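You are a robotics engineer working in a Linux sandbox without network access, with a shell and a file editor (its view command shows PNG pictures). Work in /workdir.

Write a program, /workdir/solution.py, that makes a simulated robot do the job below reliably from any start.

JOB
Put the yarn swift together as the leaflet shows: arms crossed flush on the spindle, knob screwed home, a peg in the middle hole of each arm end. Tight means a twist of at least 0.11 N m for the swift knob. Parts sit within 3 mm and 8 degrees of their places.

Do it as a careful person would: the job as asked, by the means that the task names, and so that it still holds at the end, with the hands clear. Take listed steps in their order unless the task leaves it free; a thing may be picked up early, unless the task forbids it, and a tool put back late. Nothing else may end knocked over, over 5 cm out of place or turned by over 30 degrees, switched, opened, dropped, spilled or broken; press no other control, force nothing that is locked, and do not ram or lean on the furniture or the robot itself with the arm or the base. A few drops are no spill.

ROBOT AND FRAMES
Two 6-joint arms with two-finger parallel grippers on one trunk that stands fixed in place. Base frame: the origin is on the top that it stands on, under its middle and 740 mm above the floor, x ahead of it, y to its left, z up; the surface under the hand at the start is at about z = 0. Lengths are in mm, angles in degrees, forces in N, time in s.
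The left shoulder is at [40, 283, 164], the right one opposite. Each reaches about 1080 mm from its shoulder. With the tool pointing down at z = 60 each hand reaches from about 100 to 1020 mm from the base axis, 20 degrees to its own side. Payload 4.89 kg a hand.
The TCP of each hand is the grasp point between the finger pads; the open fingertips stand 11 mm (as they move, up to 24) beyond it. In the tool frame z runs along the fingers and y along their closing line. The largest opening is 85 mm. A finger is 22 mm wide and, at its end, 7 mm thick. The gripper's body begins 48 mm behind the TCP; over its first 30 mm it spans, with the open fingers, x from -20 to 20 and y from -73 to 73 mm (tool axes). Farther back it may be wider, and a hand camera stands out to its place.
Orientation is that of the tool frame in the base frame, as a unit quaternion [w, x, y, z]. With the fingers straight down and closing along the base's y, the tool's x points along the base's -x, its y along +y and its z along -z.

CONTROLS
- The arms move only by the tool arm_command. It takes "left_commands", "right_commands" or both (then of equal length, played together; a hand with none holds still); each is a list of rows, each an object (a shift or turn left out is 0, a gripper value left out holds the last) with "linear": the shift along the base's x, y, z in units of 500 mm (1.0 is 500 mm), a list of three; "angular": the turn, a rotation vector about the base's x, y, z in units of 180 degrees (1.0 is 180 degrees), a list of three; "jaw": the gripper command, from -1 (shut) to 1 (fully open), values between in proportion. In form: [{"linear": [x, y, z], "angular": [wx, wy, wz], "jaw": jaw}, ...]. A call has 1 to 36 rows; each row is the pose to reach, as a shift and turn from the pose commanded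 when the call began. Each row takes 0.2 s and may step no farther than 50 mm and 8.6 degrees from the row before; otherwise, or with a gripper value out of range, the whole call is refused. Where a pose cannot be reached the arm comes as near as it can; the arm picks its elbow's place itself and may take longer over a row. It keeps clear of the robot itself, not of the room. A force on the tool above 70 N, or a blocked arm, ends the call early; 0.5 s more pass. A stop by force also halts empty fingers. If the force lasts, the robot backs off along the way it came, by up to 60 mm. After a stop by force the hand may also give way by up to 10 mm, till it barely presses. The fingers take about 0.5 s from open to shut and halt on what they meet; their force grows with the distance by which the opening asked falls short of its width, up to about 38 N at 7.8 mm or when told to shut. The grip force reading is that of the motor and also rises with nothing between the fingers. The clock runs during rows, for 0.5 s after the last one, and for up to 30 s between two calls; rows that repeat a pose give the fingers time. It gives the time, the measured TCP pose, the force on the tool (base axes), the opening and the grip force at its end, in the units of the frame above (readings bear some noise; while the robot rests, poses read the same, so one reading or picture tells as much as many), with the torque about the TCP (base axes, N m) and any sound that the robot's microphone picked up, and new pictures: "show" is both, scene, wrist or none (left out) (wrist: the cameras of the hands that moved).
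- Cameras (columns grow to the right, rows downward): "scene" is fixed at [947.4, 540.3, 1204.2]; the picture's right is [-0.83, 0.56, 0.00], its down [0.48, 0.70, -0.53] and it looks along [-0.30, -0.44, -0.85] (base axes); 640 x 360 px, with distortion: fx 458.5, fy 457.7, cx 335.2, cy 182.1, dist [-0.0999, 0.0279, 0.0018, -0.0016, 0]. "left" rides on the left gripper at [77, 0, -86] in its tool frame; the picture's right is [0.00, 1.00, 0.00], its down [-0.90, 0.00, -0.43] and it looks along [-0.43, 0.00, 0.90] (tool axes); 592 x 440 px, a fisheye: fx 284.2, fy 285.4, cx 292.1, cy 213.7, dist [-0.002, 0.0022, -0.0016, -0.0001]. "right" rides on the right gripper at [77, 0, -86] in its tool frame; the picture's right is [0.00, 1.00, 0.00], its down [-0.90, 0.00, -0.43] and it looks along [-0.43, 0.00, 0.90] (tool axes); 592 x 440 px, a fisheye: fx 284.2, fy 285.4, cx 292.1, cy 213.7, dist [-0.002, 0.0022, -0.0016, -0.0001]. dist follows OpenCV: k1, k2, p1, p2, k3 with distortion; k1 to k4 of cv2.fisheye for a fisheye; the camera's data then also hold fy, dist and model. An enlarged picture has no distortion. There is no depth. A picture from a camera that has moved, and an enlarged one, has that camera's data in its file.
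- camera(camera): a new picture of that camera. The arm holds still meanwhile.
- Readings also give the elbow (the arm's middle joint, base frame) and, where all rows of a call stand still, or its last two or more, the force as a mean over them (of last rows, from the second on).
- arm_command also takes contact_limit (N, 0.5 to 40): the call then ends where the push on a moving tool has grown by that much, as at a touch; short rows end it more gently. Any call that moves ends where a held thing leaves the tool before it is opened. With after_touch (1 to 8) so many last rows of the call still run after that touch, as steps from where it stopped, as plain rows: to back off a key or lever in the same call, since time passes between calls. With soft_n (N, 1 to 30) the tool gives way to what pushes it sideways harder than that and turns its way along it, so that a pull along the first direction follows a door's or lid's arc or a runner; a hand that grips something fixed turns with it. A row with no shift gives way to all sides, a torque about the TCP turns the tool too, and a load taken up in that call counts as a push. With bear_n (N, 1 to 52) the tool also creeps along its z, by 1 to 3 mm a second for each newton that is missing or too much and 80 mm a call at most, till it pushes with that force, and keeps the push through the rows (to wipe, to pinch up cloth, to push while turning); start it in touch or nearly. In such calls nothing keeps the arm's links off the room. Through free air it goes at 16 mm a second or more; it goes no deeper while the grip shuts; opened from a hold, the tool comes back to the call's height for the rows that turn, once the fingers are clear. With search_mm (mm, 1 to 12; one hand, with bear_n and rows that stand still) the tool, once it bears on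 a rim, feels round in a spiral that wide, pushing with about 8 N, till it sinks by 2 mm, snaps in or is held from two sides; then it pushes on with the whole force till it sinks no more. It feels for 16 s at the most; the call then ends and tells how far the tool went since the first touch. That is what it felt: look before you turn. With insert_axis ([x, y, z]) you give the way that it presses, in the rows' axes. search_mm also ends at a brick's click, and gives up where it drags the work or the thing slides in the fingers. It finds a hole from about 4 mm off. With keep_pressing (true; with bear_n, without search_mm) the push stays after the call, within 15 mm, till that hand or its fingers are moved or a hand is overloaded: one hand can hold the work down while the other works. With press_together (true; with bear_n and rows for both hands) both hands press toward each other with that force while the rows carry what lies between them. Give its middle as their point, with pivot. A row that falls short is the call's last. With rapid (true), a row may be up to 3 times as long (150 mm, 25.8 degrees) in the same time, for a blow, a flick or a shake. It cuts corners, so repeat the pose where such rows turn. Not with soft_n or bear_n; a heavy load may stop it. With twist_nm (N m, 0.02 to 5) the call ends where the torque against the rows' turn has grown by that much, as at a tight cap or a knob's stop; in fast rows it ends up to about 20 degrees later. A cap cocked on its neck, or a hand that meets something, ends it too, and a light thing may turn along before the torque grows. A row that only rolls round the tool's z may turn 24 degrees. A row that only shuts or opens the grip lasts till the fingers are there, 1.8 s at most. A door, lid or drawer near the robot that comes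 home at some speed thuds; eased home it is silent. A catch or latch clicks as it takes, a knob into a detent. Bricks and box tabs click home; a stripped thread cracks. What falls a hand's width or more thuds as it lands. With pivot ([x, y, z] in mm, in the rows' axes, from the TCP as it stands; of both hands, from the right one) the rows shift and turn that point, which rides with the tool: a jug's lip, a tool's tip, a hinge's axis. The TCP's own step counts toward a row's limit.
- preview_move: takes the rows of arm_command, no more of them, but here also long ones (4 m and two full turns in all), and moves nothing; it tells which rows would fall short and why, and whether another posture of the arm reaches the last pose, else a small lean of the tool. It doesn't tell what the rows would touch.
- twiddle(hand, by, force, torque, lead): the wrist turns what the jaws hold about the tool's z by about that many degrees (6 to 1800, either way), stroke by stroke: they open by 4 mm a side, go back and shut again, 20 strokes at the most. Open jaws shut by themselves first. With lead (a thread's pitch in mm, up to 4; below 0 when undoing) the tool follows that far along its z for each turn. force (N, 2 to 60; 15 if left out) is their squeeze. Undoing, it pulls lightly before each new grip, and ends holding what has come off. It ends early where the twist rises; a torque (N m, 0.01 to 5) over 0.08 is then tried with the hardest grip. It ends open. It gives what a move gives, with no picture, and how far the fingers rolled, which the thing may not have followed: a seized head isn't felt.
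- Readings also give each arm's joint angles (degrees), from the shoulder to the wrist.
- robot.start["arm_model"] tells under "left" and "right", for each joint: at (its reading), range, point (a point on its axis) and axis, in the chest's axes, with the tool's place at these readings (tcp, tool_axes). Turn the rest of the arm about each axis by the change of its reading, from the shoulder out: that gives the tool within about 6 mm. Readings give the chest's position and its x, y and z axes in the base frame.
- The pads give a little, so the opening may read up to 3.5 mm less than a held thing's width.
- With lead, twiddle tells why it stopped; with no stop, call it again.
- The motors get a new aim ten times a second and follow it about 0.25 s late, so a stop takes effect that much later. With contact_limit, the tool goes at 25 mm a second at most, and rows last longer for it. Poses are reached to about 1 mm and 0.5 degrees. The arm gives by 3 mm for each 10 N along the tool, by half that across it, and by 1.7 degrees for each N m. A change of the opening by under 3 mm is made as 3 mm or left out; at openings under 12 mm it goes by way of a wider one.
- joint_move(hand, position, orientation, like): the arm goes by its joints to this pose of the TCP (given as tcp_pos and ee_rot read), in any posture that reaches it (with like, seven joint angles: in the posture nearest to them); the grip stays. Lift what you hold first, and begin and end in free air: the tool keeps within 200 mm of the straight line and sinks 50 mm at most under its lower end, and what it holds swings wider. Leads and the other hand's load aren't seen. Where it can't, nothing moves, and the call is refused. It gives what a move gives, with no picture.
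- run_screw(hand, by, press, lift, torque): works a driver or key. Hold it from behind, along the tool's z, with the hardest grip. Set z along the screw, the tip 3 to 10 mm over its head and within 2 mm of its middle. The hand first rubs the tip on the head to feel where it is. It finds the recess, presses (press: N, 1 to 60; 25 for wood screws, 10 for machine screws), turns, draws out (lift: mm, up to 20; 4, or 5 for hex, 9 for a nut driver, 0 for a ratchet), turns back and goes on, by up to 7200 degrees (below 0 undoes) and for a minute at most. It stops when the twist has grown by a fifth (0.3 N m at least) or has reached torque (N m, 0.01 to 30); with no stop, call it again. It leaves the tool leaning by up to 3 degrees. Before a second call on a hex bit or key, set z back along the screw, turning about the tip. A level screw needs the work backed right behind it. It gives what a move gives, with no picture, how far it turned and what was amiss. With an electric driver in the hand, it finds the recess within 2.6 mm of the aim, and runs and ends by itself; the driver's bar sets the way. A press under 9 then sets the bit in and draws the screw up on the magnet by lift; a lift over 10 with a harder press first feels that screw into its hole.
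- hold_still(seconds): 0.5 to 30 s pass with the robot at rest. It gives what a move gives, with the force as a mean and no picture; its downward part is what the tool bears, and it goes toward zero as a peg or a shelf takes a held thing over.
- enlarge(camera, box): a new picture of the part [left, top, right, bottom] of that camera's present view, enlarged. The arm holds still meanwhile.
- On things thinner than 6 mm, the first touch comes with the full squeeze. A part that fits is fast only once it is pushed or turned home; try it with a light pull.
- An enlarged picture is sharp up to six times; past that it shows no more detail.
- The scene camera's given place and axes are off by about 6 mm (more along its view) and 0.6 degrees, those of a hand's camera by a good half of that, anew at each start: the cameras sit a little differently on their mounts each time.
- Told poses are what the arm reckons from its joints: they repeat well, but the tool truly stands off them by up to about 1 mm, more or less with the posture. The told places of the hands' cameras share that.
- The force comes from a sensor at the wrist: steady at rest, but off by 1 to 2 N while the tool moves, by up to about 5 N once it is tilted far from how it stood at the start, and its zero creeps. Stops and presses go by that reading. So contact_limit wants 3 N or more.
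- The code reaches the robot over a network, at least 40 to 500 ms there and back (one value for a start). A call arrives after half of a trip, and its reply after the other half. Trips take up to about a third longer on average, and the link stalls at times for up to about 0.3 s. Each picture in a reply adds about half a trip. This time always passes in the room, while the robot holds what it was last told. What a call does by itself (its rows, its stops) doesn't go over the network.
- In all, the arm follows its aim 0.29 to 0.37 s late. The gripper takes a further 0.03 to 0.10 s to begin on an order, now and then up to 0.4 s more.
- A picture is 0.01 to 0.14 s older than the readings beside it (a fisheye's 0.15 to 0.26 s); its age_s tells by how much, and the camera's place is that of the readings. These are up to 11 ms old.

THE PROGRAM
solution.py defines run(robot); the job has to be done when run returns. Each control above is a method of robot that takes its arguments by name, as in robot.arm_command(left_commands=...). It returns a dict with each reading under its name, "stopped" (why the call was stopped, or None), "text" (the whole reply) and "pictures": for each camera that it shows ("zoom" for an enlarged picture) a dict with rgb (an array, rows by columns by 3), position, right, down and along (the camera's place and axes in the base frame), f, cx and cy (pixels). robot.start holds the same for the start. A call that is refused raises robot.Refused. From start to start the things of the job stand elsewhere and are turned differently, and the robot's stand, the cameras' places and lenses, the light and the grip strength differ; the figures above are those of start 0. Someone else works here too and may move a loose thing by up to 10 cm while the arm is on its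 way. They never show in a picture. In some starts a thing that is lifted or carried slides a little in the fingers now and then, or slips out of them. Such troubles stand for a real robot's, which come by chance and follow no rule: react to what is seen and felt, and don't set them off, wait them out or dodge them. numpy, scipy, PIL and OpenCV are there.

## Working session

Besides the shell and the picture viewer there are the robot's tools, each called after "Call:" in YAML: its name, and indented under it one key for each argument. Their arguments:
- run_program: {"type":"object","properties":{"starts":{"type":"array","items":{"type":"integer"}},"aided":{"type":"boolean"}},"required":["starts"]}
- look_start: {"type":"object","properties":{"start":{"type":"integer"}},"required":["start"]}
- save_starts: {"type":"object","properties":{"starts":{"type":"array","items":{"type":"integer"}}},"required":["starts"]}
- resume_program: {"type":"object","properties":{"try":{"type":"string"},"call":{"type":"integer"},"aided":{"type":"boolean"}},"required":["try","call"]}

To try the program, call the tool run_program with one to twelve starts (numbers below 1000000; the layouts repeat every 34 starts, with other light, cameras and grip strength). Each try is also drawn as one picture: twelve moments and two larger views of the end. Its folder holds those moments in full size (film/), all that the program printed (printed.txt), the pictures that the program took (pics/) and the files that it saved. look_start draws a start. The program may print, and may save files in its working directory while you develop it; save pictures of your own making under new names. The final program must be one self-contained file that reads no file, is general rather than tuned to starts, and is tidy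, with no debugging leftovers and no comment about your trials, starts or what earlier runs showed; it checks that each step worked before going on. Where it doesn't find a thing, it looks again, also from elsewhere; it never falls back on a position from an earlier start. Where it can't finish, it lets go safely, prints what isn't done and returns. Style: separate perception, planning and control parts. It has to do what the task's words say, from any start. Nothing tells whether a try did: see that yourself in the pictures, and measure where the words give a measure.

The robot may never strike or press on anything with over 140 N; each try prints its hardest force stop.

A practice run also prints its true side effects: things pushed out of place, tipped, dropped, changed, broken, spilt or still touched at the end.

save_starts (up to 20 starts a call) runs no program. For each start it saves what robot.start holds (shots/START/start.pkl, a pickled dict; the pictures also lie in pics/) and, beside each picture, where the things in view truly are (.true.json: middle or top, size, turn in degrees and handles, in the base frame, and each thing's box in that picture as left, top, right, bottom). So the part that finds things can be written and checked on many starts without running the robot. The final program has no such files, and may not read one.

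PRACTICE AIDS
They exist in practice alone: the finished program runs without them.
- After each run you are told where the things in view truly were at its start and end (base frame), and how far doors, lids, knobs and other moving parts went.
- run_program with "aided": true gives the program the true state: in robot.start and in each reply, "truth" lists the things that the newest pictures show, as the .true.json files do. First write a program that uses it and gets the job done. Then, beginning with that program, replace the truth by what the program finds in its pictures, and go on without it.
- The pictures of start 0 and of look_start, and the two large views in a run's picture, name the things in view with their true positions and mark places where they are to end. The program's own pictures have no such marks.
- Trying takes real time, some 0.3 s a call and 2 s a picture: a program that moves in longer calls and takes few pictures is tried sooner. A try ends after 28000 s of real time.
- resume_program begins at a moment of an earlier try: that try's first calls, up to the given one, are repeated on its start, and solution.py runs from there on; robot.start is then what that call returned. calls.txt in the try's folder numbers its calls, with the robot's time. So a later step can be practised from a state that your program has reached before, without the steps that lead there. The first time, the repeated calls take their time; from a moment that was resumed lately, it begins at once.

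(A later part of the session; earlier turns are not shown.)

```bash
cd /workdir && cat src/c_plan.py
```

```text
# ======================================================================================
# Planning: postures, clearances, grasps, routes and places to put things
# ======================================================================================

HOVER = 60.0             # the hand takes its last look this far before a grasp
PLAYS = (16, 8)          # the jaws come this much wider than the part, with ample and with scant room
ARM_GRIP = 31.0          # an arm is held this far from its hole, which faces the camera
STROKE = 12.0            # shut fingers draw a part this far at a time; a rolling one goes half as far
OUT_OF_REACH = 250.0     # the cost of a part that has to be put down for the other hand
STEEPEST = 56.0          # the tool leans no farther from straight down
NEARBY = np.array([70, 70, 70, 25, 25, 40])      # the step within which two tool poses are much the same

# A way to take a part: the width that the jaws meet, the opening that they come with, and whether
# the part can be mounted as it is held.
Grasp = namedtuple("Grasp", "hand tool width opening direct")
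# A way to hold a part on a level top: the part's tilt, and how far the hand then reaches below it.
Hold = namedtuple("Hold", "cost tool tilt sag")
Limbs = namedtuple("Limbs", "column upper fore wrist")


class Seat(namedtuple("Seat", "base offset entry")):
    """Where a part belongs on another body, and how far above that the two first meet."""

    @property
    def pose(self):
        return self.base.pose @ self.offset

    def miss(self, part):
        """How far a part is off this seat: sideways, upward and in tilt."""
        gap = part.position - self.pose[:3, 3]
        return norm(gap[:2]), gap[2], angle_between(part.axis, self.pose[:3, 2])


class Linkage:
    """The joints of one arm, from the model that the robot tells."""

    def __init__(self, model, chest):
        self.used = used = np.ptp(model["range"], axis=1) > 0
        self.rest, self.limits = np.array(model["at"])[used], np.array(model["range"])[used]
        self.points = carry(chest, model["point"])[used]
        self.axes = np.array(model["axis"])[used] @ chest[:3, :3].T
        self.tool = chest @ pose(model["tcp"], np.transpose(model["tool_axes"]))

    def forward(self, joints):
        frame, points, axes = np.eye(4), [], []
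        for angle, point, axis in zip(joints - self.rest, self.points, self.axes):
            points.append(carry(frame, point))
            axes.append(frame[:3, :3] @ axis)
            frame = frame @ motion(np.r_[0, 0, 0, axis * angle], point)
        return np.array(points), np.array(axes), frame @ self.tool

    def solve(self, target, margin=6.0):
        """The joint angles for a tool pose in the arm's usual posture, or None."""
        joints = self.rest.copy()
        for _ in range(40):
            points, axes, tool = self.forward(joints)
            error = difference(target, tool) * [1, 1, 1, 4, 4, 4]
            if norm(error) < 0.5:
                joints[-1] = wrapped(joints[-1])
                within = (joints > self.limits[:, 0] + margin) & (joints < self.limits[:, 1] - margin)
                return joints if within.all() else None
            rates = np.c_[np.radians(np.cross(axes, tool[:3, 3] - points)), 4 * axes]
            step = np.linalg.solve(rates @ rates.T + 0.05 * np.eye(6), rates @ error)
            joints += step * min(1, 30 / np.abs(step).max())
        return None

    def winding(self, joints):
        """Roughly the tool's turn about the vertical, counted on past half a turn."""
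        return joints[0] * self.axes[0, 2] + joints[-1] * self.axes[-1, 2]

    def roll_room(self, joints):
        """How far the wrist can still roll clockwise and anticlockwise, seen from above."""
        low, high = np.sort((self.limits[-1] - joints[-1]) * np.sign(self.axes[-1, 2]))
        return -low, high

    def limbs(self, joints):
        """Rows of middles and radii of the spheres that fill the arm, from its foot to the flange."""
        points, axes, tool = self.forward(joints)
        elbow = points[2] + axes[1] * np.dot(points[1] - points[2], axes[1])

        def tube(radius, *corners):
            return np.vstack([np.linspace(np.r_[start, radius], np.r_[end, radius], int(norm(end - start) / 25) + 2)
                              for start, end in zip(corners, corners[1:])])

        return Limbs(tube(57, points[0] * [1, 1, 0], np.r_[points[0][:2], points[1][2]], points[1]),
                     tube(57, points[1], elbow), tube(45, points[2], points[3]),
                     tube(48, *points[3:], carry(tool, -UP * 120)))


def gap_between(spheres, others):
    return (norm(spheres[:, None, :3] - others[:, :3], axis=2) - spheres[:, None, 3] - others[:, 3]).min()


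def clearance(points, obstacles):
    """The least distance of these points from the obstacles."""
    return min([body.distance(points).min(initial=np.inf) for body in obstacles], default=np.inf)


def footprint_distance(boards, points):
    """How far outside the boards these points lie, seen from above; below 0 inside one."""
    gaps = [(np.abs(board.local(points)) - board.shape.blocks[0].half)[..., :2].max(axis=-1) for board in boards]
    return np.min(gaps + [np.full(points.shape[:-1], 99.0)], axis=0)


def shortfall(room, wanted):
    return np.maximum(0.0, wanted - room)


def backed(tool, distance):
    return tool @ pose(-UP * distance)


def lean_of(tool):
    return angle_between(tool[:3, 2], -UP)


def hand_points(tool, openings):
    return carry(tool, np.vstack([gripper_cloud(round(opening)) for opening in openings]))


def hand_cost(tool, openings, obstacles):
    """What speaks against the hand standing at this pose and drawing back from it."""
    points = hand_points(tool, openings)
    if points[:, 2].min() < 0.8:
        return np.inf
    near = [body for body in obstacles if body.distance(tool[:3, 3]) < 260]
    fingers = points[:, 2] < tool[2, 3] + 35
    boards = [body for body in near if body.shape.name == "board"]
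    others = [body for body in near if body not in boards]
    floor = min(points[:, 2].min(), clearance(points, boards))
    swept = np.vstack([points - tool[:3, 2] * back for back in (0, 15, 35, HOVER)])
    room = clearance(swept, others)
    if min(floor - 0.8, room + 2) < 0:
        return np.inf
    return (6 * shortfall(floor, 2.5) + 12 * shortfall(room, 4) + shortfall(room, 20)
            + 0.3 * shortfall(clearance(points[~fingers], others), 40))


def limb_room(spheres, obstacles):
    """How far these spheres keep from the obstacles and the table."""
    gaps = [body.distance(spheres[:, :3]) for body in obstacles] + [spheres[:, 2]]
    return (np.min(gaps, axis=0) - spheres[:, 3]).min()


def posture_cost(hand, tool, obstacles):
    """What speaks against the arm's posture for this tool pose. A steep upper arm may nudge the
    leaflet along; a stretched one would bear down on it."""
    joints = hand.linkage.solve(tool)
    if joints is None or abs(joints[4]) > 140 or any(norm(difference(tool, other) / NEARBY) < 1 for other in hand.barred):
        return np.inf
    limbs = hand.linkage.limbs(joints)
    outer = np.vstack([limbs.fore, limbs.wrist])
    upper_room, room = limb_room(limbs.upper, obstacles), limb_room(outer, obstacles)
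    steep = angle_between(limbs.upper[-1, :3] - limbs.upper[0, :3], UP) < 36
    folded = gap_between(limbs.wrist, np.vstack([limbs.column, limbs.upper]))
    if room < 10 or (upper_room < 10 and not steep) or folded < 45 or limbs.wrist[:, 0].min() < 110:
        return np.inf
    apart = gap_between(np.vstack([limbs.upper, outer]), hand.neighbour)
    return (4 * max(shortfall(upper_room, 8 if steep else 25), shortfall(room, 25)) + 2 * shortfall(folded, 110)
            + 3 * shortfall(apart, 40) + 0.03 * abs(joints[-1]) + 0.5 * shortfall(170 - abs(joints[-1]), 15)
            + 0.1 * abs(joints[0]))


def reach_cost(hand, point, obstacles):
    """What speaks against this hand pointing straight down at a point."""
    return min(posture_cost(hand, pose(point) @ spin(yaw) @ pose(rotation=TOOL_DOWN), obstacles) for yaw in (-60, 60))


def cheapest(options, further_cost, usual=0.0):
    """The best of (cost, option) pairs once a further cost, dearer to work out, is added. Options
    that could only win with a further cost below the usual one are not tried."""
    best_cost, best = np.inf, None
    for cost, option in sorted(options, key=lambda pair: pair[0]):
        if cost + usual >= best_cost:
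            break
        cost += further_cost(option)
        if cost < best_cost:
            best_cost, best = cost, option
    return best


def tool_at(point, closing, pointing, depth, width):
    """The tool pose at which the fingertips reach this deep beyond a point."""
    closing = unit(closing - pointing * np.dot(closing, pointing))
    rotation = np.column_stack([np.cross(closing, pointing), closing, pointing])
    return pose(point + pointing * (depth - fingertip(width)), rotation)


def arm_grips(arm):
    """Ways to hold an arm as (cost, tool pose, width, direct). One that lies upside down is best
    held well off its middle, which leaves the fingers room to roll it over at the edge of a board."""
    along, across, top = arm.pose[:3, :3].T
    faces = ((top, across, 28.0, 5.0), (-top, across, 28.0, 5.0), (across, top, 18.0, -3.0), (-across, top, 18.0, -3.0))
    upper, closing, width, depth = max(faces, key=lambda face: face[0][2])
    best = 75.0 if np.dot(upper, top) < -0.5 else ARM_GRIP
    for side, offset, less in product((-1, 1), (ARM_GRIP, 42.0, 60.0, 75.0, 90.0), (0.0, 3.0)):
        ahead = along * side
        tool = tool_at(arm.position - ahead * offset, np.cross(-upper, ahead), -upper, depth - less, width)
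        direct = upper is top and offset < 50
        yield abs(offset - best) + 3 * less + 100 * (not direct), tool, width, direct


def turned_grips(part):
    """Ways to hold a knob or a peg as (cost, tool pose, width, direct)."""
    shape, lean = part.shape, angle_between(part.axis, UP)
    if lean < STEEPEST:
        # A slanted hold on a peg's head brings the wrist nearer to the shoulder for a far seat.
        depth, slants = (5.5, [0]) if shape is KNOB else (15.0, [0, 20, 35])
        for closing, slant in product(circle(24) @ part.pose[:3, :3].T, slants):
            tool = tool_at(part.middle, closing, turn(closing * -slant) @ -part.axis, depth, shape.width)
            yield 1.2 * slant, tool, shape.width, True
    if 8 < lean < 172:
        closings = [unit(np.cross(part.axis, UP)) * side for side in (-1, 1)]
    else:
        closings = circle(16) if shape is KNOB else []
    for closing, pitch in product(closings, range(-55, 56, 10)):
        pointing = turn(closing * pitch) @ -UP
        askew = angle_between(pointing, -part.axis)
        if shape is KNOB:
            for depth in (2.0, 4.0, 6.0):
                yield 100 - 2 * depth, tool_at(part.middle, closing, pointing, depth, shape.width), shape.width, False
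        elif 30 < askew < 150:
            # The lowest corner of the pads reaches this far beyond the peg's axis.
            for height, corner in product((36, 48, 62), (4.5, 6.2, 9.0)):
                depth = (corner - 11 * abs(np.cos(np.radians(askew)))) / np.sin(np.radians(askew))
                tool = tool_at(carry(part.pose, UP * height), closing, pointing, depth, SHAFT)
                direct, hidden = askew < STEEPEST and height > 45, np.dot(tool[:3, 0], part.axis) > 0
                cost = 52 - 3 * corner + 0.5 * (62 - height)
                yield cost + (abs(askew - 45) + 30 * hidden if direct else 120), tool, SHAFT, direct


def resting_cost(shape, tilt, drop):
    """How far from ready for mounting a part comes to lie if it is let go at this tilt and height.
    An arm rolls back as it drops off the lower finger."""
    if shape in ARMS:
        tilt = tilt + 2 * drop
        return np.select([tilt < 50, tilt < 119], [0.2 * tilt, 70 + 3 * shortfall(110, tilt)], 400) + 4 * drop
    if shape is KNOB:
        return (1.5 * tilt if tilt < 22 else 60 + 2 * abs(tilt - 90) if abs(tilt - 90) < 13 else 200.0) + 4 * drop
    return abs(tilt - 90) + 4 * drop


def resting_holds(shape, grip, width):
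    """The best ways to hold a part on a level top, its middle over the origin. The grip is the
    part's pose in the tool frame."""
    holds = []
    for lean in range(-69, 70, 3):
        tool = pose(rotation=TOOL_DOWN @ turn((AHEAD if shape in ARMS else LEFT) * lean))
        if shape in ARMS:
            along = (tool @ grip)[:3, 0]
            tool = pose(rotation=turn(swing(along, along * [1, 1, 0]))) @ tool
        part = Body(shape, tool @ grip)
        tool = shifted(tool, -np.r_[part.middle[:2], part.cloud[:, 2].min()])
        sag = shortfall(hand_points(tool, (width, width + 11))[:, 2].min(), 1.2)
        tilt = angle_between(part.axis, UP)
        cost = resting_cost(shape, tilt, shortfall(BOARD_TOP * (shape in ARMS), sag)) + 0.05 * abs(lean) + 0.1 * sag
        holds.append(Hold(cost, tool, tilt, sag))
    return sorted(holds, key=lambda hold: hold.cost)[:3]


def plan_grasp(part, hands, seats, obstacles):
    """The best grasp of a part that goes to one of these seats, if there is room for any; hands maps
    each hand to the cost of choosing it."""
    known = {}

    def mounting_cost(hand, grip):
        kind = (hand, *np.round(5 * grip[:3, 2]), round(grip[0, 0]) * (part.shape in ARMS))
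        if kind not in known:
            yaws = [0] if part.shape in ARMS else range(0, 360, 45)
            known[kind] = min([cost + posture_cost(hand, seat.pose @ spin(yaw) @ inv(grip), obstacles)
                               for (cost, seat), yaw in product(seats, yaws)] + [OUT_OF_REACH])
        return known[kind]

    def further_cost(grasp):
        cost, grip = hand_cost(grasp.tool, (grasp.width, grasp.opening), obstacles), inv(grasp.tool) @ part.pose
        if cost < np.inf:
            cost += max(posture_cost(grasp.hand, backed(grasp.tool, back), obstacles) for back in (0, HOVER))
        if cost < np.inf and seats:
            cost += mounting_cost(grasp.hand, grip) if grasp.direct else resting_holds(part.shape, grip, grasp.width)[0].cost
        return cost

    grips = arm_grips(part) if part.shape in ARMS else turned_grips(part)
    return cheapest([(cost + 0.2 * lean_of(tool) + extra + 5 * (PLAYS[0] - play), Grasp(hand, tool, width, width + play, direct))
                     for (cost, tool, width, direct), (hand, extra), play in product(grips, hands.items(), PLAYS)
                     if lean_of(tool) <= STEEPEST], further_cost)


def retaking_cost(part, hands, obstacles):
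    """What speaks against taking a part up again. A lying knob or peg is taken slantwise from its top."""
    if part.shape in ARMS or abs(part.axis[2]) > 0.7:
        return min(extra + reach_cost(hand, part.middle + 20 * UP, obstacles) for hand, extra in hands.items())
    point = part.middle - part.axis * 28 * (part.shape is PEG)
    tool = tool_at(point, np.cross(UP, part.axis), unit(-UP - part.axis), -6.0, part.shape.width)
    cost = hand_cost(tool, [part.shape.width + PLAYS[0]], obstacles)
    return cost if cost == np.inf else 2 * cost + min(
        extra + max(posture_cost(hand, backed(tool, back), obstacles) for back in (0, HOVER)) for hand, extra in hands.items())


def plan_rest(hand, hands, chart, obstacles):
    """A tool pose for putting the load down on a free patch of the table or of a board, where one of
    the hands can take it up well. Fingers that reach lower than the load have to stand beside the
    board, or else the load drops the last bit."""
    shape, openings = hand.load.shape, (hand.opening, hand.opening + 11)
    boards = [body for body in obstacles if body.shape.name == "board"]
    others = [body for body in obstacles if body not in boards]
    spots = chart.GRID[::5, ::5].reshape(-1, 2) @ AXES[:2]
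    spots = spots[chart.edge_distance(spots) > 70]
    footing = -footprint_distance(boards, spots)
    on_board = footing > (60 if shape is PEG else 22)
    options = []
    for hold, angle in product(resting_holds(shape, hand.grip, hand.opening), range(0, 360, 15)):
        tool = spin(angle) @ hold.tool
        outline = spots[:, None] + carry(tool @ hand.grip, shape.cloud[::7]) * [1, 1, 0]
        points = hand_points(tool, openings)
        low = points[points[:, 2] < max(1.2, points[:, 2].min() + 1)][::3]
        overhang = footprint_distance(boards, spots[:, None] + low).min(axis=1) * on_board
        drop = np.where(overhang > 8, shortfall(BOARD_TOP, hold.sag), hold.sag)
        room = np.min([body.distance(outline + 14 * UP).min(axis=1) for body in others], axis=0)
        room = np.minimum(room, np.where(on_board, 50, footprint_distance(boards, outline).min(axis=1) + 12))
        inland = chart.edge_distance(outline).min(axis=1)
        costs = (resting_cost(shape, hold.tilt, drop) + norm(spots - hand.load.middle, axis=1) / 12
                 + abs(wrapped(heading(tool) - heading(hand.pose))) / 15 + shortfall(room, 65)
                 + shortfall(inland, 70 if shape in ARMS else 110)
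                 + (drop < hold.sag) * (shortfall(overhang, 22) + shortfall(footing, 35)))
        order = np.array([i for i in np.argsort(costs) if room[i] > 28 and inland[i] > 25], int)
        for i in order[np.unique(spots[order] // 80, axis=0, return_index=True)[1]]:
            options.append((costs[i], shifted(tool, spots[i] + UP * (drop[i] + BOARD_TOP * on_board[i]))))

    def further_cost(tool):
        cost = 2 * hand_cost(tool, openings, obstacles)
        if cost < np.inf:
            cost += max(posture_cost(hand, backed(tool, back), obstacles) for back in (0, 45))
        if cost < np.inf:
            cost += retaking_cost(Body(shape, tool @ hand.grip), hands, obstacles) - min(hands.values())
        return cost

    tool = cheapest(options, further_cost, usual=30)
    if tool is None:
        raise Setback(f"there is no room to put the {shape.name} down")
    return tool


def plan_drag(part, hands, obstacles):
    """A hand, a tool pose that sets its shut fingers on top of a part, and the direction in which
    the part is drawn into the open."""
    cloud = part.cloud
    beside = [body for body in obstacles if body.shape.name != "board" or cloud[:, 2].min() < BOARD_TOP - 4]
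    column = np.vstack([cloud, cloud + 30 * UP])
    ways = circle(24)
    merits = [sum(min(clearance(points + way * step, beside), 25) for points, step in ((cloud, 10), (cloud, 25), (column, 40)))
              - 6 * abs(np.dot(way, part.axis)) for way in ways]
    way = ways[np.argmax(merits)]
    point = part.middle + (part.pose[:3, 0] * ARM_GRIP if part.shape in ARMS else 0)
    top = cloud[norm((cloud - point)[:, :2], axis=1) < 18, 2].max() - point[2]
    options = []
    for lean, yaw in product([0 * UP, *circle(8) * 15, *circle(8) * 30], range(0, 360, 30)):
        rotation = turn(lean) @ spin(yaw)[:3, :3] @ TOOL_DOWN
        tool = backed(pose(point, rotation), top + fingertip(0))
        cost = max(hand_cost(shifted(tool, way * step + 3 * UP), [0], obstacles) for step in (0, 2 * STROKE))
        options += [(cost + norm(lean) + extra, (hand, tool, way)) for hand, extra in hands.items() if cost < np.inf]
    return cheapest(options, lambda drag: max(posture_cost(drag[0], backed(drag[1], back), obstacles) for back in (0, HOVER)))


def sweeps_clear(stand, arms, angle, obstacles):
    """Whether the arms can be turned about the spindle by this angle without touching anything."""
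    cloud = np.vstack([arm.cloud for arm in arms])
    swept = [carry(motion(np.r_[0, 0, 0, UP * part], stand.position), cloud) for part in np.linspace(0, angle, 16)[1:]]
    return clearance(np.vstack(swept), obstacles) > 3


def free_seats(shape, stand, placed):
    """The seats that the next part of this shape may take, each with a cost."""
    if shape is PALE_ARM:
        return [(4 * abs(wrapped(angle, 90)), Seat(stand, pose(UP * ARM_SEAT) @ spin(angle), SPINDLE_TOP - ARM_SEAT + 9))
                for angle in range(0, 360, 15)]
    if shape is DARK_ARM:
        return [(0.0, Seat(placed[0], spin(angle), SPINDLE_TOP - ARM_SEAT)) for angle in (-90, 90)]
    if shape is KNOB:
        return [(0.0, Seat(stand, pose(UP * KNOB_START), SPINDLE_TOP - KNOB_START))]
    seats = [Seat(arm, pose((side * HOLE_PLACES[1], 0, 9 - PIN_LENGTH)), PIN_LENGTH)
             for arm in placed[:2] for side in (-1, 1)]
    return [(0.0, seat) for seat in seats if all(seat.miss(body)[0] > 20 for body in placed)]


def plan_mount(hand, seats, obstacles):
    """The seat for the load, turned so that the hand stands well at it."""
    part, options = hand.load, []
    loose = [body for body in obstacles if body.shape not in (STAND, *ARMS) and body.shape.name != "board"]
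    for cost, seat in seats:
        if part.shape in ARMS:
            cross = np.vstack([carry(seat.pose @ spin(angle), part.shape.cloud) for angle in (0, 90)])
            options.append((cost + 30 * shortfall(clearance(cross, loose), 6), seat))
            continue
        for angle in range(0, 360, 10):
            turned = seat._replace(offset=seat.offset @ spin(angle))
            facing = (turned.pose @ inv(hand.grip))[:3, 0]
            awkward = 25 * abs(np.dot(facing, seat.base.pose[:3, 0])) - 0.15 * norm(seat.pose[:3, 3] - part.position)
            options.append((cost + 100 + awkward * (part.shape is PEG), turned))

    def further_cost(seat):
        tool = seat.pose @ inv(hand.grip)
        cost = posture_cost(hand, tool, obstacles)
        if cost < np.inf and part.shape is KNOB:
            cost += hand.linkage.roll_room(hand.linkage.solve(tool))[1] / 4
        if cost < np.inf:
            cost += hand_cost(tool, (hand.opening, hand.opening + 10), obstacles)
        return cost + norm(turn_vector(tool[:3, :3] @ hand.pose[:3, :3].T)) / 30

    seat = cheapest(options, further_cost)
    if seat is None:
        raise Setback(f"the {part.shape.name} cannot be mounted as it is held")
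    return seat


def plan_views(target, hands, obstacles):
    """A hand and two tool poses from which its camera sees a point from two sides."""
    options = [(extra + abs(offset) / 6, (hand, [pose((target[0] + 25, target[1] + offset + side, 205), TOOL_DOWN)
                                                for side in (-55, 55)]))
               for hand, extra in hands.items() for offset in range(-270, 271, 45)]
    views = cheapest(options, lambda option: max(posture_cost(option[0], tool, obstacles) for tool in option[1]))
    if views is None:
        raise Setback("neither hand can look there")
    return views


def nudged(leaflet, hand):
    """Where the leaflet stands after the arm, in its present posture, has pushed it ahead."""
    spheres = hand.linkage.limbs(hand.joints).upper
    aside = leaflet.local(spheres[0, :3])[1]
    step = np.r_[AHEAD, 0, 0, -np.degrees(aside / LEAFLET.gyration ** 2)]
    places = (Body(LEAFLET, leaflet.pose @ motion(step * push, LEAFLET.middle)) for push in range(0, 80, 3))
    return next((place.pose for place in places if (place.distance(spheres[:, :3]) > spheres[:, 3]).all()), leaflet.pose)


def leaflet_drift(leaflet, home):
    """How far the leaflet's middle stands ahead of where it stood, and by how much it is turned."""
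    middle = carry(inv(home) @ leaflet.pose, LEAFLET.middle)
    return middle[0] - LEAFLET.middle[0], heading(inv(home) @ leaflet.pose)


def plan_push(leaflet, home, hands, obstacles):
    """A hand and the first and last tool pose for pushing the leaflet home with shut fingers. A push
    off its middle turns it back as well."""
    ahead, turned = leaflet_drift(leaflet, home)
    best = np.clip(-np.radians(turned) * LEAFLET.gyration ** 2 / ahead, -150, 150)
    options = []
    for aside, yaw, lean in product(best + np.arange(-60, 61, 20), range(0, 360, 30), (0, 12, 25)):
        rotation = turn(LEFT * lean) @ turn(UP * yaw) @ TOOL_DOWN
        ends = [frame @ backed(pose((gap, aside, 13), rotation), fingertip(0)) for frame, gap in ((leaflet.pose, 18), (home, 3))]
        cost = abs(aside - best) + hand_cost(ends[0], [0], obstacles + [leaflet])
        options += [(cost + extra, (hand, *ends)) for hand, extra in hands.items()]
    push = cheapest(options, lambda push: posture_cost(push[0], push[1], obstacles + [leaflet])
                    + posture_cost(push[0], push[2], obstacles + [Body(LEAFLET, home)]))
    if push is None:
        raise Setback("there is no room to push the leaflet back")
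    return push


def line(start, end, stride, degrees=7.0):
    """Poses along the straight way from one pose to another, the first left out."""
    step = difference(end, start)
    count = int(max(norm(step[:3]) / stride, norm(step[3:]) / degrees)) + 1
    return [motion(step * (i + 1) / count, start[:3, 3]) @ start for i in range(count)]


def lean_and_turn(tool):
    lean = swing(-UP, tool[:3, 2])
    return lean, heading(turn(-lean) @ tool[:3, :3] @ TOOL_DOWN)


def passable(hand, tools, obstacles):
    """Whether the hand, its load and its wrist keep clear of everything at all these poses."""
    cloud = gripper_cloud(round(hand.opening))
    if hand.load:
        cloud = np.vstack([cloud, carry(hand.grip, hand.load.shape.cloud)])
    points = np.vstack([carry(tool, cloud) for tool in tools])
    low = points[points[:, 2] < 300]
    if points[:, 2].min() < 10 or any(clearance(low, [body]) < body.shape.berth for body in obstacles):
        return False
    postures = [joints for joints in map(hand.linkage.solve, tools[::4]) if joints is not None]
    return all(limb_room(hand.linkage.limbs(joints).wrist, obstacles) > 8 for joints in postures)


def route(hand, goal, obstacles, stride):
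    """Poses that lead to the goal: up, over and down, no higher than the obstacles make it needful.
    A load is carried round a tall thing rather than over it, but not out toward the table's edge."""
    start, joints = hand.pose, hand.linkage.solve(goal, margin=1.0)
    if joints is None:
        raise Setback("a pose is out of reach")
    (lean, yaw), (end_lean, end_yaw) = lean_and_turn(start), lean_and_turn(goal)
    about = hand.linkage.winding(joints) - hand.linkage.winding(hand.joints)
    sweep = about + wrapped(end_yaw - yaw - about)
    shift = goal[:3, 3] - start[:3, 3]
    count = int(max(norm(shift) / stride, np.hypot(sweep, norm(end_lean - lean)) / 6.8)) + 1
    shares = np.linspace(0, 1, 2 * count + 1)
    straight = np.array([pose(start[:3, 3] + shift * f, turn(lean + (end_lean - lean) * f) @ turn(UP * (yaw + sweep * f)) @ TOOL_DOWN)
                         for f in shares])
    bulges = [np.outer(np.sin(np.pi * shares), np.cross(UP, shift)) * size for size in (0, -0.15, 0.15, -0.3, 0.3)]
    bulges = [bulge for bulge in bulges[:5 if hand.load else 1]
              if (straight[:, 0, 3] + bulge[:, 0]).max() < straight[:, 0, 3].max() + 15]
    levels = np.arange(min(straight[:, 2, 3].min(), 320), 330, 10)
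    for level, bulge in sorted(product(levels, bulges), key=lambda way: way[0] + 0.4 * np.abs(way[1]).max()):
        over = straight.copy()
        over[:, :3, 3] += bulge
        over[:, 2, 3] = np.maximum(over[:, 2, 3], level)
        if passable(hand, over, obstacles):
            break
    rise, sink = line(start, over[0], stride), line(over[-1], goal, stride)
    return rise + rise[-1:] * (len(rise) > 1) + list(over[2::2]) + [over[-1]] * (len(sink) > 1) + sink
```

```bash
cd /workdir && cat src/hook.py src/drop.py src/force.py seg.sh moves.py sm.py; ls runs* tries* 2>/dev/null | tail -20
```

```text
# ---- development hook ----
import pickle as _pk, time as _tm, traceback as _tb
_LIMIT = 99999
np.set_printoptions(suppress=True)
_NOTE = set(); _LOG = []; _TR = []; _run = run; _T0 = _tm.time()
def _ps(T): return f'{T[:3,3].round(2)} h{heading(T):.1f} t{swing(UP,T[:3,2])[:2].round(1)}'
class _Rec:
    def __init__(s, r):
        s.r = r; s.start = r.start; s.Refused = r.Refused; _LOG.append(('start', {}, s.pack(r.start)))
    def pack(s, rep):
        rep = dict(rep)
        if rep.get('pictures'):
            rep['pictures'] = {k: dict(p, rgb=None) for k, p in rep['pictures'].items()}
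        return rep
    def __getattr__(s, name):
        def call(**k):
            if len(_LOG) > _LIMIT: raise KeyboardInterrupt
            try: rep = getattr(s.r, name)(**k)
            except s.Refused as e:
                _LOG.append((name, k, str(e))); _TR.append(f'#{len(_LOG)-1} REFUSED {e}'); raise
            _LOG.append((name, k, dict(s.pack(rep), real=_tm.time()-_T0)))
            if rep.get('text') and any(w in rep['text'] for w in ('crack', 'leant')): _NOTE.add(rep['text'][max(rep['text'].find('crack'), rep['text'].find('leant'))-25:][:60].replace('\n',' '))
            if name == 'arm_command':
                h = 'left' if 'left_commands' in k else 'right'
                ex = [l.replace('the commanded pose is now the measured one','').replace('since the first touch','')[:200] for l in rep['text'].split('\n') if not l.startswith(('left_', 'right_', 'chest', 'clock')) and 'joints allow' not in l and 'so far' not in l and 'as much as was asked' not in l]
                _TR.append(f"#{len(_LOG)-1} t{rep['clock']} {h[0]} n{len(k[h+'_commands'])} {rep[h+'_tcp_pos']} j6={rep[h+'_joint angles'][6]} F{rep.get(h+'_mean force',rep[h+'_contact_force'])} T{rep[h+'_ft_torque']} w{rep[h+'_width']} g{rep[h+'_grip_force']} {ex if ex else ''}")
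            else:
                _TR.append(f'#{len(_LOG)-1} {name}')
            return rep
        return call
def _trace(owner, name, show=lambda a, r: ''):
    f = owner[name] if isinstance(owner, dict) else getattr(owner, name)
    def g(*a, **k):
        if not isinstance(owner, dict): _TR.append(f'> {name} ' + ' '.join(getattr(getattr(x, 'shape', x), 'name', '') for x in a[1:] if isinstance(x, (Body, Shape))))
        try: r = f(*a, **k)
        except Setback as e:
            _TR.append(f'! {name}: {e}'); raise
        t = show(a, r)
        if t: _TR.append(f'  {name}: {t}')
        return r
    if isinstance(owner, dict): owner[name] = g
    else: setattr(owner, name, g)
_G = globals(); _quiet = [0]
_trace(_G, 'fit', lambda a, m: '' if _quiet[0] else f'{a[0][0].shape.name}x{len(a[0])} {_ps(a[0][0].pose)} o{m.outline:.2f} e{m.edges:.2f} n{m.count}')
_bg = best_guess
def best_guess(body, guesses, views, around, *a):
    _quiet[0] += 1
    try: r = _bg(body, guesses, views, around, *a)
    finally: _quiet[0] -= 1
    m = agreement([body], views, around); _TR.append(f'  best: {body.shape.name} {_ps(body.pose)} o{m.outline:.2f} e{m.edges:.2f} n{m.count}'); return r
_trace(_G, 'mount_correction', lambda a, r: f'{None if r[0] is None else difference(r[0],np.eye(4)).round(2)} spread {r[1]:.2f}')
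_trace(_G, 'plan_grasp', lambda a, r: 'None' if r is None else f'{r.hand.side} {r.tool[:3,3].round(1)} {[np.round(x) for x in lean_and_turn(r.tool)]} direct {r.direct}')
_trace(_G, 'plan_rest', lambda a, r: f'{r[:3,3].round(1)} {[np.round(x) for x in lean_and_turn(r)]}')
_trace(Job, 'survey', lambda a, r: '; '.join(f'{b.shape.name} {b.position.round().astype(int)}' for b in a[0].things()))
_trace(Job, 'watch_load', lambda a, r: _ps(pose(rotation=TOOL_DOWN) @ a[0].hand.grip))
_trace(Job, 'drive', lambda a, r: f'{r} miss {np.round(a[1].miss(a[0].hand.load),2)}')
_trace(_G, 'leaflet_drift', lambda a, r: f'{np.round(r,1)}')
_trace(_G, 'plan_push', lambda a, r: f'{r[0].side} {r[1][:3,3].round()} {r[2][:3,3].round()} {[np.round(x) for x in lean_and_turn(r[1])]}')
_trace(_G, 'plan_drag', lambda a, r: 'None' if r is None else f'{r[0].side} {r[1][:3,3].round()} {[np.round(x) for x in lean_and_turn(r[1])]} way {r[2].round(2)}')
_trace(Job, 'accept', lambda a, r: f'{r}')
for _n in ('mount', 'pick', 'lift', 'put_down', 'align', 'run_down', 'tighten', 'regrip_knob', 'free_hand', 'insert', 'straighten_leaflet', 'review', 'drag', 'turn_cross', 'make_room'): _trace(Job, _n)
def run(robot):
    try: _run(_Rec(robot) if not hasattr(type(robot), 'replay') else robot)
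    except KeyboardInterrupt: print('limit')
    except Exception:
        if hasattr(type(robot), 'replay'): raise
        print(_tb.format_exc()[-900:])
    finally:
        if not hasattr(type(robot), 'replay'):
            open('trace.txt', 'w').write('\n'.join(_TR)); _pk.dump(_LOG, open('rec.pkl', 'wb'))
            print(f'real {_tm.time()-_T0:.0f}s cpu {_tm.process_time():.0f}s calls {len(_LOG)}', sorted(_NOTE)[-2:] or '')

# ---- development: let parts fall on the way, to practise getting them back ----
import sys as _sys
_DROPS = {}; _RNG = [None]; _NDROP = 2; TRIES = 16
_travel = Job.travel
def _dropping(self, tool, opening=None):
    hand = self.hand; n = len(self.placed)
    if _sys._getframe(1).f_code.co_name == 'insert' and hand.load and _DROPS.get(n, 0) < _NDROP:
        if _RNG[0] is None: _RNG[0] = np.random.default_rng(int(abs(self.stand.position.sum()) * 1000))
        _DROPS[n] = _DROPS.get(n, 0) + 1
        poses = route(hand, tool, self.things(), 25.0)
        k = int(_RNG[0].integers(1, max(2, len(poses) - 1)))
        if k > 8:
            hand.follow(poses[:k - 6]); poses = line(hand.pose, poses[k - 6], 45, 8.2) + poses[k - 5:]; k = 6
        poses = poses[:k + 2]
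        steps = [difference(f, hand.pose) for f in poses]
        rows = [{"linear": list(s[:3] / 500), "angular": list(s[3:] / 180)} for s in steps]
        for r in rows[k:]: r['jaw'] = float((hand.opening + 14) / 42.5 - 1)
        _TR.append(f'DROP {hand.load.shape.name} from {hand.load.middle.round()}')
        reply = self.robot.arm_command(**{f"{hand.side}_commands": rows})
        hand.readings.clear(); hand.readings.update(reply)
        hand.load = None; hand.set_jaws(hand.opening + 3)
        raise Setback('dropped')
    return _travel(self, tool, opening)
Job.travel = _dropping
def print(*a, **k):
    if not str(a[0]).startswith('Setback'): __import__('builtins').print(*a, **k)

# ---- development: force the skills that make room ----
_NDROP = 1; _DRAGGED = set()
_plan_grasp = plan_grasp
def plan_grasp(part, hands, seats, obstacles):
    job = _sys._getframe(1).f_locals['self']; n = len(job.placed)
    if seats and _DROPS.get(n) and n not in _DRAGGED and part.cloud[:, 2].max() < 45 and n in (1, 2, 3, 5):
        _DRAGGED.add(n); _TR.append('FORCED'); return None
    return _plan_grasp(part, hands, seats, obstacles)
_mount = Job.mount
def _mounting(self, shape, attempt):
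    if len(self.placed) == 6 and 'turn' not in _DRAGGED:
        _DRAGGED.add('turn'); self.survey(self.hand, LOOKOUTS[0]); return self.make_room(None, 0)
    return _mount(self, shape, attempt)
Job.mount = _mounting
#!/bin/bash
# seg.sh run from to : trace between calls
awk -v a=$2 -v b=$3 '/^#/{n=substr($1,2)+0} n>=a&&n<=b' runs/$1/trace.txt | grep -v -E '^#[0-9]+ (camera|enlarge)|^> watch_load' | sed 's/np.float64//g; s/array//g; s/  */ /g' | cut -c1-${4:-170}
"""python3 moves.py RUN [name...]: when did fixed things move"""
import sys,glob,pickle,numpy as np
names=sys.argv[2:] or ['swift stand','swift peg board','swift arm board','swift leaflet']
for d in sorted(glob.glob(f'runs/{sys.argv[1]}*')):
    L=pickle.load(open(d+'/rec.pkl','rb')); last={}; out=[]
    for i,(n,k,r) in enumerate(L):
        if not isinstance(r,dict): continue
        for t in r.get('truth',[]):
            if t['name'] in names:
                v=np.array(t['centre'][:2]+[t['yaw']]); p=last.setdefault(t['name'],(i,v)); dv=v-p[1]; dv[2]=(dv[2]+90)%180-90
                if np.abs(dv).max()>=5: out.append(f"{t['name'][6:]}@{p[0]}-{i}:{dv.astype(int).tolist()}"); last[t['name']]=(i,v)
                else: last[t['name']]=(i,p[1])
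    print(d[5:],' '.join(out))
import sys,glob,re
for d in sorted(glob.glob(f'runs/{sys.argv[1]}*')):
    out=[];n=0;last=None
    for l in open(d+'/trace.txt'):
        l=l.rstrip()
        m=re.match(r'#(\d+)',l)
        if m: n=m[1]
        if l.startswith('> mount'): out.append(f'[{n}]{l[8:12]}')
        elif l.startswith('!'):
            t=l.split(': ',1)[1][:60]
            if t!=last: out.append(f'!{n} {t};')
            last=t
        elif l.startswith('> put_down'): out.append(f'put{n}')
        elif l.startswith('> drag'): out.append(f'drag{n}')
        elif l.startswith('> turn_cross'): out.append(f'turn{n}')
        elif 'leaflet_drift' in l: out.append('drift'+l.split(':')[1])
        elif l.startswith('DROP'): pass
        elif 'plan_push' in l: out.append(f'push{n}')
        elif 'went' in l: out.append('S' if 'sank' in l else 's')
        if m: last=None
    print(d[5:],' '.join(out))
019_start22
019_start29
019_start33
019_start7
019_start9
020_start1
020_start13
020_start15
020_start27
020_start30
020_start9
021_start0
022_start1
022_start13
022_start15
022_start22
022_start24
022_start25
022_start27
022_start3
```

```bash
cd /workdir && ./seg.sh 022_start15 45 132 200
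```

```text
 fit: pale armx1 [ 493.83 -271.95 49.03] h4.9 t[0.1 0.3] o0.97 e0.85 n452
 watch_load: [-31.73 0.53 -18.64] h-0.3 t[-0.1 0.5]
DROP pale arm from [ 494. -272. 49.]
#47 t94.0 r n7 [525.6, -171.3, 108.0] j6=-7.9 F[-0.2, -0.6, 0.5] T[0.1, -0.04, 0.01] w42.3 g0.1 
#48 t95.3 r n3 [525.3, -172.3, 108.1] j6=-8.0 F[-0.07, -0.39, 0.46] T[0.06, -0.01, 0.0] w45.1 g0.1 
! insert: dropped
! mount: dropped
> free_hand 
#49 t97.7 r n8 [525.2, -172.0, 152.7] j6=-8.0 F[-0.2, -0.32, -0.02] T[0.08, -0.01, 0.0] w45.1 g0.1 
> mount pale arm
> survey 
#50 t100.7 r n11 [580.0, -260.3, 370.3] j6=3.2 F[-0.65, -0.01, 0.59] T[-0.01, -0.07, -0.02] w45.1 g0.1 
#52 t103.7 r n10 [510.1, -59.9, 370.0] j6=24.9 F[-0.2, 0.03, 0.16] T[0.06, -0.04, -0.01] w45.1 g0.1 
 fit: standx1 [504.71 -23.55 0.03] h49.2 t[0. 0.] o0.99 e0.99 n575
 fit: pale armx1 [ 482.29 -170.9 10.28] h15.7 t[-0.1 0.4] o0.93 e0.54 n1117
 fit: dark armx1 [ 499.8 -343.24 26.4 ] h4.7 t[ 0. -0.1] o0.94 e0.99 n1044
 survey: stand [505 -24 0]; pale arm [ 482 -171 10]; dark arm [ 500 -343 26]; knob [656 372 0]; board [500 267 0]; board [ 496 -305 0]; leaflet [284 -12 0]
#54 t108.6 r n9 [507.6, -116.1, 205.5] j6=19.6 F[-0.27, -0.13, 0.26] T[-0.03, -0.05, -0.01] w45.1 g0.1 
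#56 t111.0 r n7 [506.7, -226.1, 204.7] j6=8.0 F[-0.3, -0.48, 0.31] T[0.0, -0.02, 0.01] w45.1 g0.1 
 best: pale arm [ 482.28 -172.49 13.85] h15.8 t[43.3 12.2] o0.83 e0.55 n1914
 best: pale arm [ 481.84 -170.73 9.56] h15.8 t[134. 119.8] o0.99 e0.94 n503
 plan_grasp: right [ 553.9 -150.2 28.3] [([-0., -0., 0.]), (16.0)] direct False
> pick pale arm
#58 t120.3 r n8 [553.9, -150.0, 87.5] j6=-1.0 F[0.24, 0.02, 0.33] T[0.03, 0.0, 0.0] w45.1 g0.0 
 fit: pale armx1 [ 482. -171. 9.58] h15.8 t[155.5 90.1] o0.96 e0.72 n213
#60 t121.9 r n3 [554.2, -150.0, 77.2] j6=-0.7 F[-0.03, 0.03, 0.81] T[0.0, -0.01, 0.0] w45.1 g0.0 
#61 t125.1 r n12 [554.3, -150.3, 31.2] j6=-0.9 F[0.02, -0.13, 0.56] T[0.01, 0.0, 0.0] w45.1 g0.0 
 fit: pale armx1 [ 481.97 -170.91 9.57] h15.8 t[166.2 68.7] o0.96 e0.74 n205
#63 t126.8 r n3 [553.6, -151.1, 28.1] j6=-0.8 F[-0.04, -0.03, 0.98] T[0.0, -0.03, 0.02] w45.1 g0.1 
#64 t128.3 r n3 [553.7, -151.1, 28.1] j6=-0.8 F[-0.49, 0.06, 2.72] T[-0.02, -0.09, 0.04] w28.0 g27.6 
> lift 
#65 t130.5 r n7 [553.6, -150.7, 49.3] j6=-0.8 F[-0.26, -0.51, -0.93] T[0.11, -0.12, 0.0] w28.0 g26.7 
 fit: pale armx1 [ 481.71 -170.52 30.53] h15.8 t[ 70.1 165.6] o0.97 e0.77 n318
 watch_load: [-74.65 0.26 -18.45] h0.1 t[159.5 -82.9]
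> put_down 
 plan_rest: [ 385.4 -496.8 37.8] [([66., 0., -0.]), (180.0)]
#68 t140.6 r n27 [429.3, -407.2, 119.4] j6=73.5 F[-2.1, -0.7, -0.3] T[-0.13, -0.24, -0.29] w28.0 g27.8 
#69 t144.2 r n14 [384.8, -496.8, 53.8] j6=103.3 F[-2.39, -1.76, -0.93] T[-0.07, -0.21, -0.39] w28.0 g28.2 
#70 t146.4 r n7 [385.8, -497.2, 41.1] j6=103.3 F[-2.21, -1.81, -0.07] T[-0.09, -0.2, -0.36] w28.0 g28.0 
#71 t147.8 r n3 [385.7, -497.3, 39.8] j6=103.3 F[-2.14, -2.08, -0.05] T[-0.11, -0.19, -0.34] w28.0 g27.6 
#72 t149.1 r n3 [385.7, -497.3, 39.6] j6=103.3 F[-2.13, -2.04, 0.0] T[-0.09, -0.19, -0.35] w28.0 g28.0 
#73 t150.5 r n3 [385.6, -497.3, 38.5] j6=103.3 F[-2.21, -1.74, -0.14] T[-0.07, -0.2, -0.36] w28.0 g27.1 
#74 t151.8 r n3 [385.6, -497.3, 38.2] j6=103.3 F[-2.22, -1.75, -0.14] T[-0.11, -0.2, -0.35] w28.0 g27.6 
#75 t153.4 r n3 [385.6, -497.3, 38.2] j6=103.3 F[-2.22, -1.73, 0.8] T[-0.05, -0.28, -0.37] w39.5 g0.1 
#76 t156.2 r n10 [386.3, -537.8, 56.2] j6=102.1 F[-2.27, -1.45, 0.63] T[-0.04, -0.29, -0.39] w39.5 g0.1 
> mount pale arm
> survey 
#77 t161.8 r n24 [448.6, -298.0, 329.1] j6=26.6 F[-0.9, -0.9, 0.2] T[0.11, -0.14, -0.05] w39.5 g0.1 
#78 t164.3 r n9 [464.5, -234.9, 399.2] j6=7.0 F[-0.09, -0.13, 0.39] T[0.05, -0.03, 0.01] w39.5 g0.1 
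#80 t167.1 r n9 [465.5, -50.1, 400.5] j6=28.4 F[-0.26, 0.13, 0.25] T[0.02, -0.12, -0.02] w39.5 g0.1 
 fit: standx1 [504.61 -23.49 0.03] h49.2 t[ 0. -0.] o0.99 e0.99 n589
 fit: pale armx1 [ 460.85 -465.41 9.71] h-1.2 t[0. 0.4] o0.89 e0.50 n1248
 fit: dark armx1 [ 499.66 -342.86 26.75] h4.6 t[-0. 0.1] o0.95 e0.99 n1167
 survey: stand [505 -23 0]; pale arm [ 461 -465 10]; dark arm [ 500 -343 27]; knob [656 372 0]; peg [492 314 7]; peg [418 303 4]; peg [433 222 5]; peg [505 234 7]; board [498 268 0]; board [ 496 -305 
#82 t173.4 r n15 [485.6, -410.5, 205.3] j6=-16.8 F[0.06, -0.4, 0.14] T[-0.02, 0.0, -0.01] w39.5 g0.1 
#84 t175.8 r n7 [485.3, -520.6, 204.8] j6=-31.0 F[-0.03, -0.26, 0.39] T[-0.04, -0.05, 0.0] w39.5 g0.0 
 best: pale arm [ 459.19 -465.46 19.39] h-0.9 t[45. -0.8] o0.73 e0.68 n1788
 best: pale arm [ 459.98 -465.31 10.09] h-0.9 t[179.3 12.1] o0.99 e0.92 n484
 plan_grasp: right [ 535. -466.4 28.7] [([-0., -0., 0.]), (-1.0)] direct False
> pick pale arm
#86 t188.4 r n8 [534.6, -465.2, 89.0] j6=-21.2 F[-0.05, -0.01, -0.08] T[0.01, -0.07, 0.02] w44.5 g0.1 
 fit: pale armx1 [ 460.19 -465.45 9.98] h-0.9 t[179.4 10.1] o0.96 e0.77 n209
#88 t190.1 r n3 [535.9, -466.5, 75.9] j6=-20.6 F[-0.15, -0.02, 0.47] T[-0.02, -0.05, 0.01] w44.5 g0.0 
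#89 t193.1 r n11 [535.1, -466.6, 31.9] j6=-20.5 F[-0.06, -0.08, 0.43] T[0.02, -0.02, 0.01] w44.5 g0.1 
 fit: pale armx1 [ 460.41 -465.74 9.83] h-0.9 t[ 147.3 -103.1] o0.96 e0.77 n203
#91 t194.8 r n3 [535.3, -466.8, 27.9] j6=-20.9 F[-0.15, -0.1, 0.12] T[0.02, -0.05, 0.0] w44.5 g0.1 
#92 t196.5 r n3 [535.3, -466.7, 27.9] j6=-20.9 F[-0.24, 0.28, 0.22] T[-0.03, -0.08, 0.01] w28.0 g27.7 
> lift 
#93 t198.7 r n7 [535.2, -466.7, 50.2] j6=-20.9 F[-0.1, -0.15, -1.7] T[0.01, -0.1, 0.0] w28.0 g27.7 
 fit: pale armx1 [ 459.77 -464.91 31.76] h-0.8 t[178.8 -18.7] o0.98 e0.79 n318
 watch_load: [-75.53 0.43 -18.13] h0.2 t[ 127.1 -127. ]
> put_down 
 plan_rest: [ 391.3 -515.4 37.9] [([64., 17., -0.]), (-165.0)]
#96 t209.5 r n27 [412.5, -508.9, 100.6] j6=79.5 F[-1.8, -1.6, -1.0] T[0.03, -0.2, -0.3] w28.0 g27.6 
#97 t212.1 r n9 [391.4, -515.1, 53.1] j6=99.2 F[-2.68, -1.87, -1.25] T[-0.06, -0.24, -0.44] w28.0 g27.7 
#98 t214.2 r n7 [391.5, -515.1, 41.3] j6=99.3 F[-2.88, -1.57, -0.74] T[-0.12, -0.26, -0.44] w28.0 g27.6 
#99 t215.6 r n3 [391.7, -515.1, 40.0] j6=99.3 F[-2.81, -1.54, -0.58] T[-0.11, -0.27, -0.45] w28.0 g27.9 
#100 t216.9 r n3 [391.7, -515.0, 39.8] j6=99.3 F[-2.82, -1.54, -0.52] T[-0.07, -0.28, -0.46] w28.0 g27.4 
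#101 t218.3 r n3 [391.5, -515.1, 38.5] j6=99.3 F[-2.69, -1.55, -0.46] T[-0.1, -0.23, -0.41] w28.0 g28.1 
#102 t219.9 r n3 [391.5, -515.1, 38.5] j6=99.3 F[-2.72, -1.58, 0.55] T[-0.06, -0.33, -0.42] w39.5 g0.0 
#103 t222.7 r n10 [402.0, -555.0, 57.0] j6=98.5 F[-2.95, -1.37, 0.33] T[-0.02, -0.33, -0.48] w39.5 g0.0 
> mount pale arm
> survey 
#104 t228.3 r n24 [553.5, -303.5, 323.4] j6=17.6 F[-0.8, -0.7, -0.5] T[0.1, -0.13, -0.04] w39.5 g0.1 
#105 t230.4 r n7 [580.4, -260.0, 370.3] j6=2.8 F[-0.33, -0.47, 0.02] T[0.09, -0.03, 0.0] w39.5 g0.0 
#107 t233.4 r n10 [509.9, -59.9, 369.9] j6=25.3 F[-0.24, 0.11, -0.12] T[0.05, -0.06, 0.0] w39.5 g0.0 
 fit: standx1 [504.68 -23.34 0.01] h49.2 t[ 0. -0.] o0.99 e0.99 n576
 fit: pale armx1 [ 455.18 -463.33 8.93] h15.2 t[ 0. -0.] o0.87 e0.56 n1032
 fit: dark armx1 [ 499.82 -342.99 26.48] h4.6 t[ 0. -0.] o0.94 e0.99 n1042
 survey: stand [505 -23 0]; pale arm [ 455 -463 9]; dark arm [ 500 -343 26]; knob [656 373 0]; peg [508 278 -4]; board [500 268 0]; board [ 496 -305 0]; leaflet [300 -16 0]
#109 t239.2 r n14 [480.2, -408.7, 205.3] j6=-17.0 F[-0.21, -0.33, 0.11] T[-0.03, -0.05, 0.0] w39.5 g0.1 
#111 t241.6 r n7 [480.1, -518.4, 204.3] j6=-31.7 F[-0.1, -0.51, 0.03] T[-0.01, -0.02, 0.0] w39.5 g0.1 
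 best: pale arm [ 454.36 -462.75 19.55] h15.2 t[43.4 11.8] o0.71 e0.64 n1653
 best: pale arm [ 455.49 -462.68 9.12] h15.3 t[163. 75.3] o0.99 e0.93 n501
 plan_grasp: right [ 527.8 -442.8 27.8] [([-0., -0., 0.]), (15.0)] direct False
> pick pale arm
#113 t251.7 r n8 [527.2, -442.1, 88.4] j6=-34.1 F[-0.01, -0.16, -0.09] T[0.0, -0.04, 0.01] w44.5 g0.1 
 fit: pale armx1 [ 455.29 -462.86 9.28] h15.2 t[163.5 74.2] o0.96 e0.74 n208
#115 t253.4 r n3 [527.7, -442.4, 75.5] j6=-34.6 F[-0.13, -0.12, 0.51] T[-0.02, -0.06, 0.01] w44.5 g0.0 
#116 t256.3 r n11 [527.7, -443.5, 31.4] j6=-34.6 F[-0.26, -0.1, 0.49] T[0.0, -0.09, 0.02] w44.5 g0.1 
 fit: pale armx1 [ 455.21 -462.96 9.4 ] h15.2 t[168. 63.4] o0.96 e0.82 n206
#118 t258.0 r n3 [527.6, -443.5, 28.5] j6=-34.6 F[-0.44, 0.0, 0.42] T[0.02, -0.04, 0.02] w44.5 g0.1 
#119 t259.6 r n3 [527.5, -443.3, 27.6] j6=-34.7 F[-0.31, -0.04, 0.66] T[0.04, -0.1, 0.01] w28.0 g27.9 
> lift 
#120 t261.7 r n7 [528.0, -443.3, 50.0] j6=-34.7 F[-0.41, -0.27, -1.28] T[0.02, -0.13, 0.0] w28.0 g28.1 
 fit: pale armx1 [ 455.65 -462.57 31.75] h15.3 t[172.1 51.5] o0.98 e0.76 n318
 watch_load: [-74.89 0.71 -18.14] h-0.1 t[159.4 -83.3]
> put_down 
 plan_rest: [ 385.1 -496.3 37.8] [([66., -0., 0.]), (-180.0)]
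#123 t272.2 r n27 [421.1, -482.3, 109.4] j6=66.9 F[-1.7, -1.8, -0.9] T[0.04, -0.22, -0.25] w28.0 g27.9 
#124 t276.0 r n14 [385.6, -496.1, 54.0] j6=103.0 F[-2.43, -1.93, -0.81] T[-0.12, -0.23, -0.41] w28.0 g27.6 
#125 t278.2 r n7 [384.8, -496.7, 41.1] j6=103.3 F[-2.25, -2.09, -0.39] T[-0.03, -0.21, -0.38] w28.0 g27.6 
#126 t279.5 r n3 [384.7, -496.7, 39.9] j6=103.3 F[-2.3, -2.01, -0.44] T[-0.07, -0.21, -0.36] w28.0 g27.9 
#127 t280.9 r n3 [384.7, -496.6, 39.7] j6=103.3 F[-2.32, -2.03, -0.36] T[-0.06, -0.22, -0.37] w28.0 g28.2 
#128 t282.2 r n3 [384.6, -496.6, 38.5] j6=103.3 F[-2.32, -2.2, -0.33] T[-0.09, -0.21, -0.37] w28.0 g27.8 
#129 t283.6 r n3 [384.6, -496.6, 38.4] j6=103.3 F[-2.32, -2.21, -0.3] T[-0.05, -0.22, -0.36] w28.0 g27.5 
#130 t285.2 r n3 [384.8, -496.5, 37.3] j6=103.3 F[-2.53, -2.34, 0.52] T[-0.03, -0.32, -0.41] w39.5 g0.1 
#131 t288.0 r n10 [385.0, -536.7, 56.7] j6=102.0 F[-2.33, -1.81, 0.17] T[0.06, -0.28, -0.38] w39.5 g0.0 
> mount pale arm
> survey 
#132 t293.6 r n24 [448.3, -297.9, 328.3] j6=26.5 F[-0.7, -0.9, -0.5] T[0.13, -0.15, -0.04] w39.5 g0.0 
```

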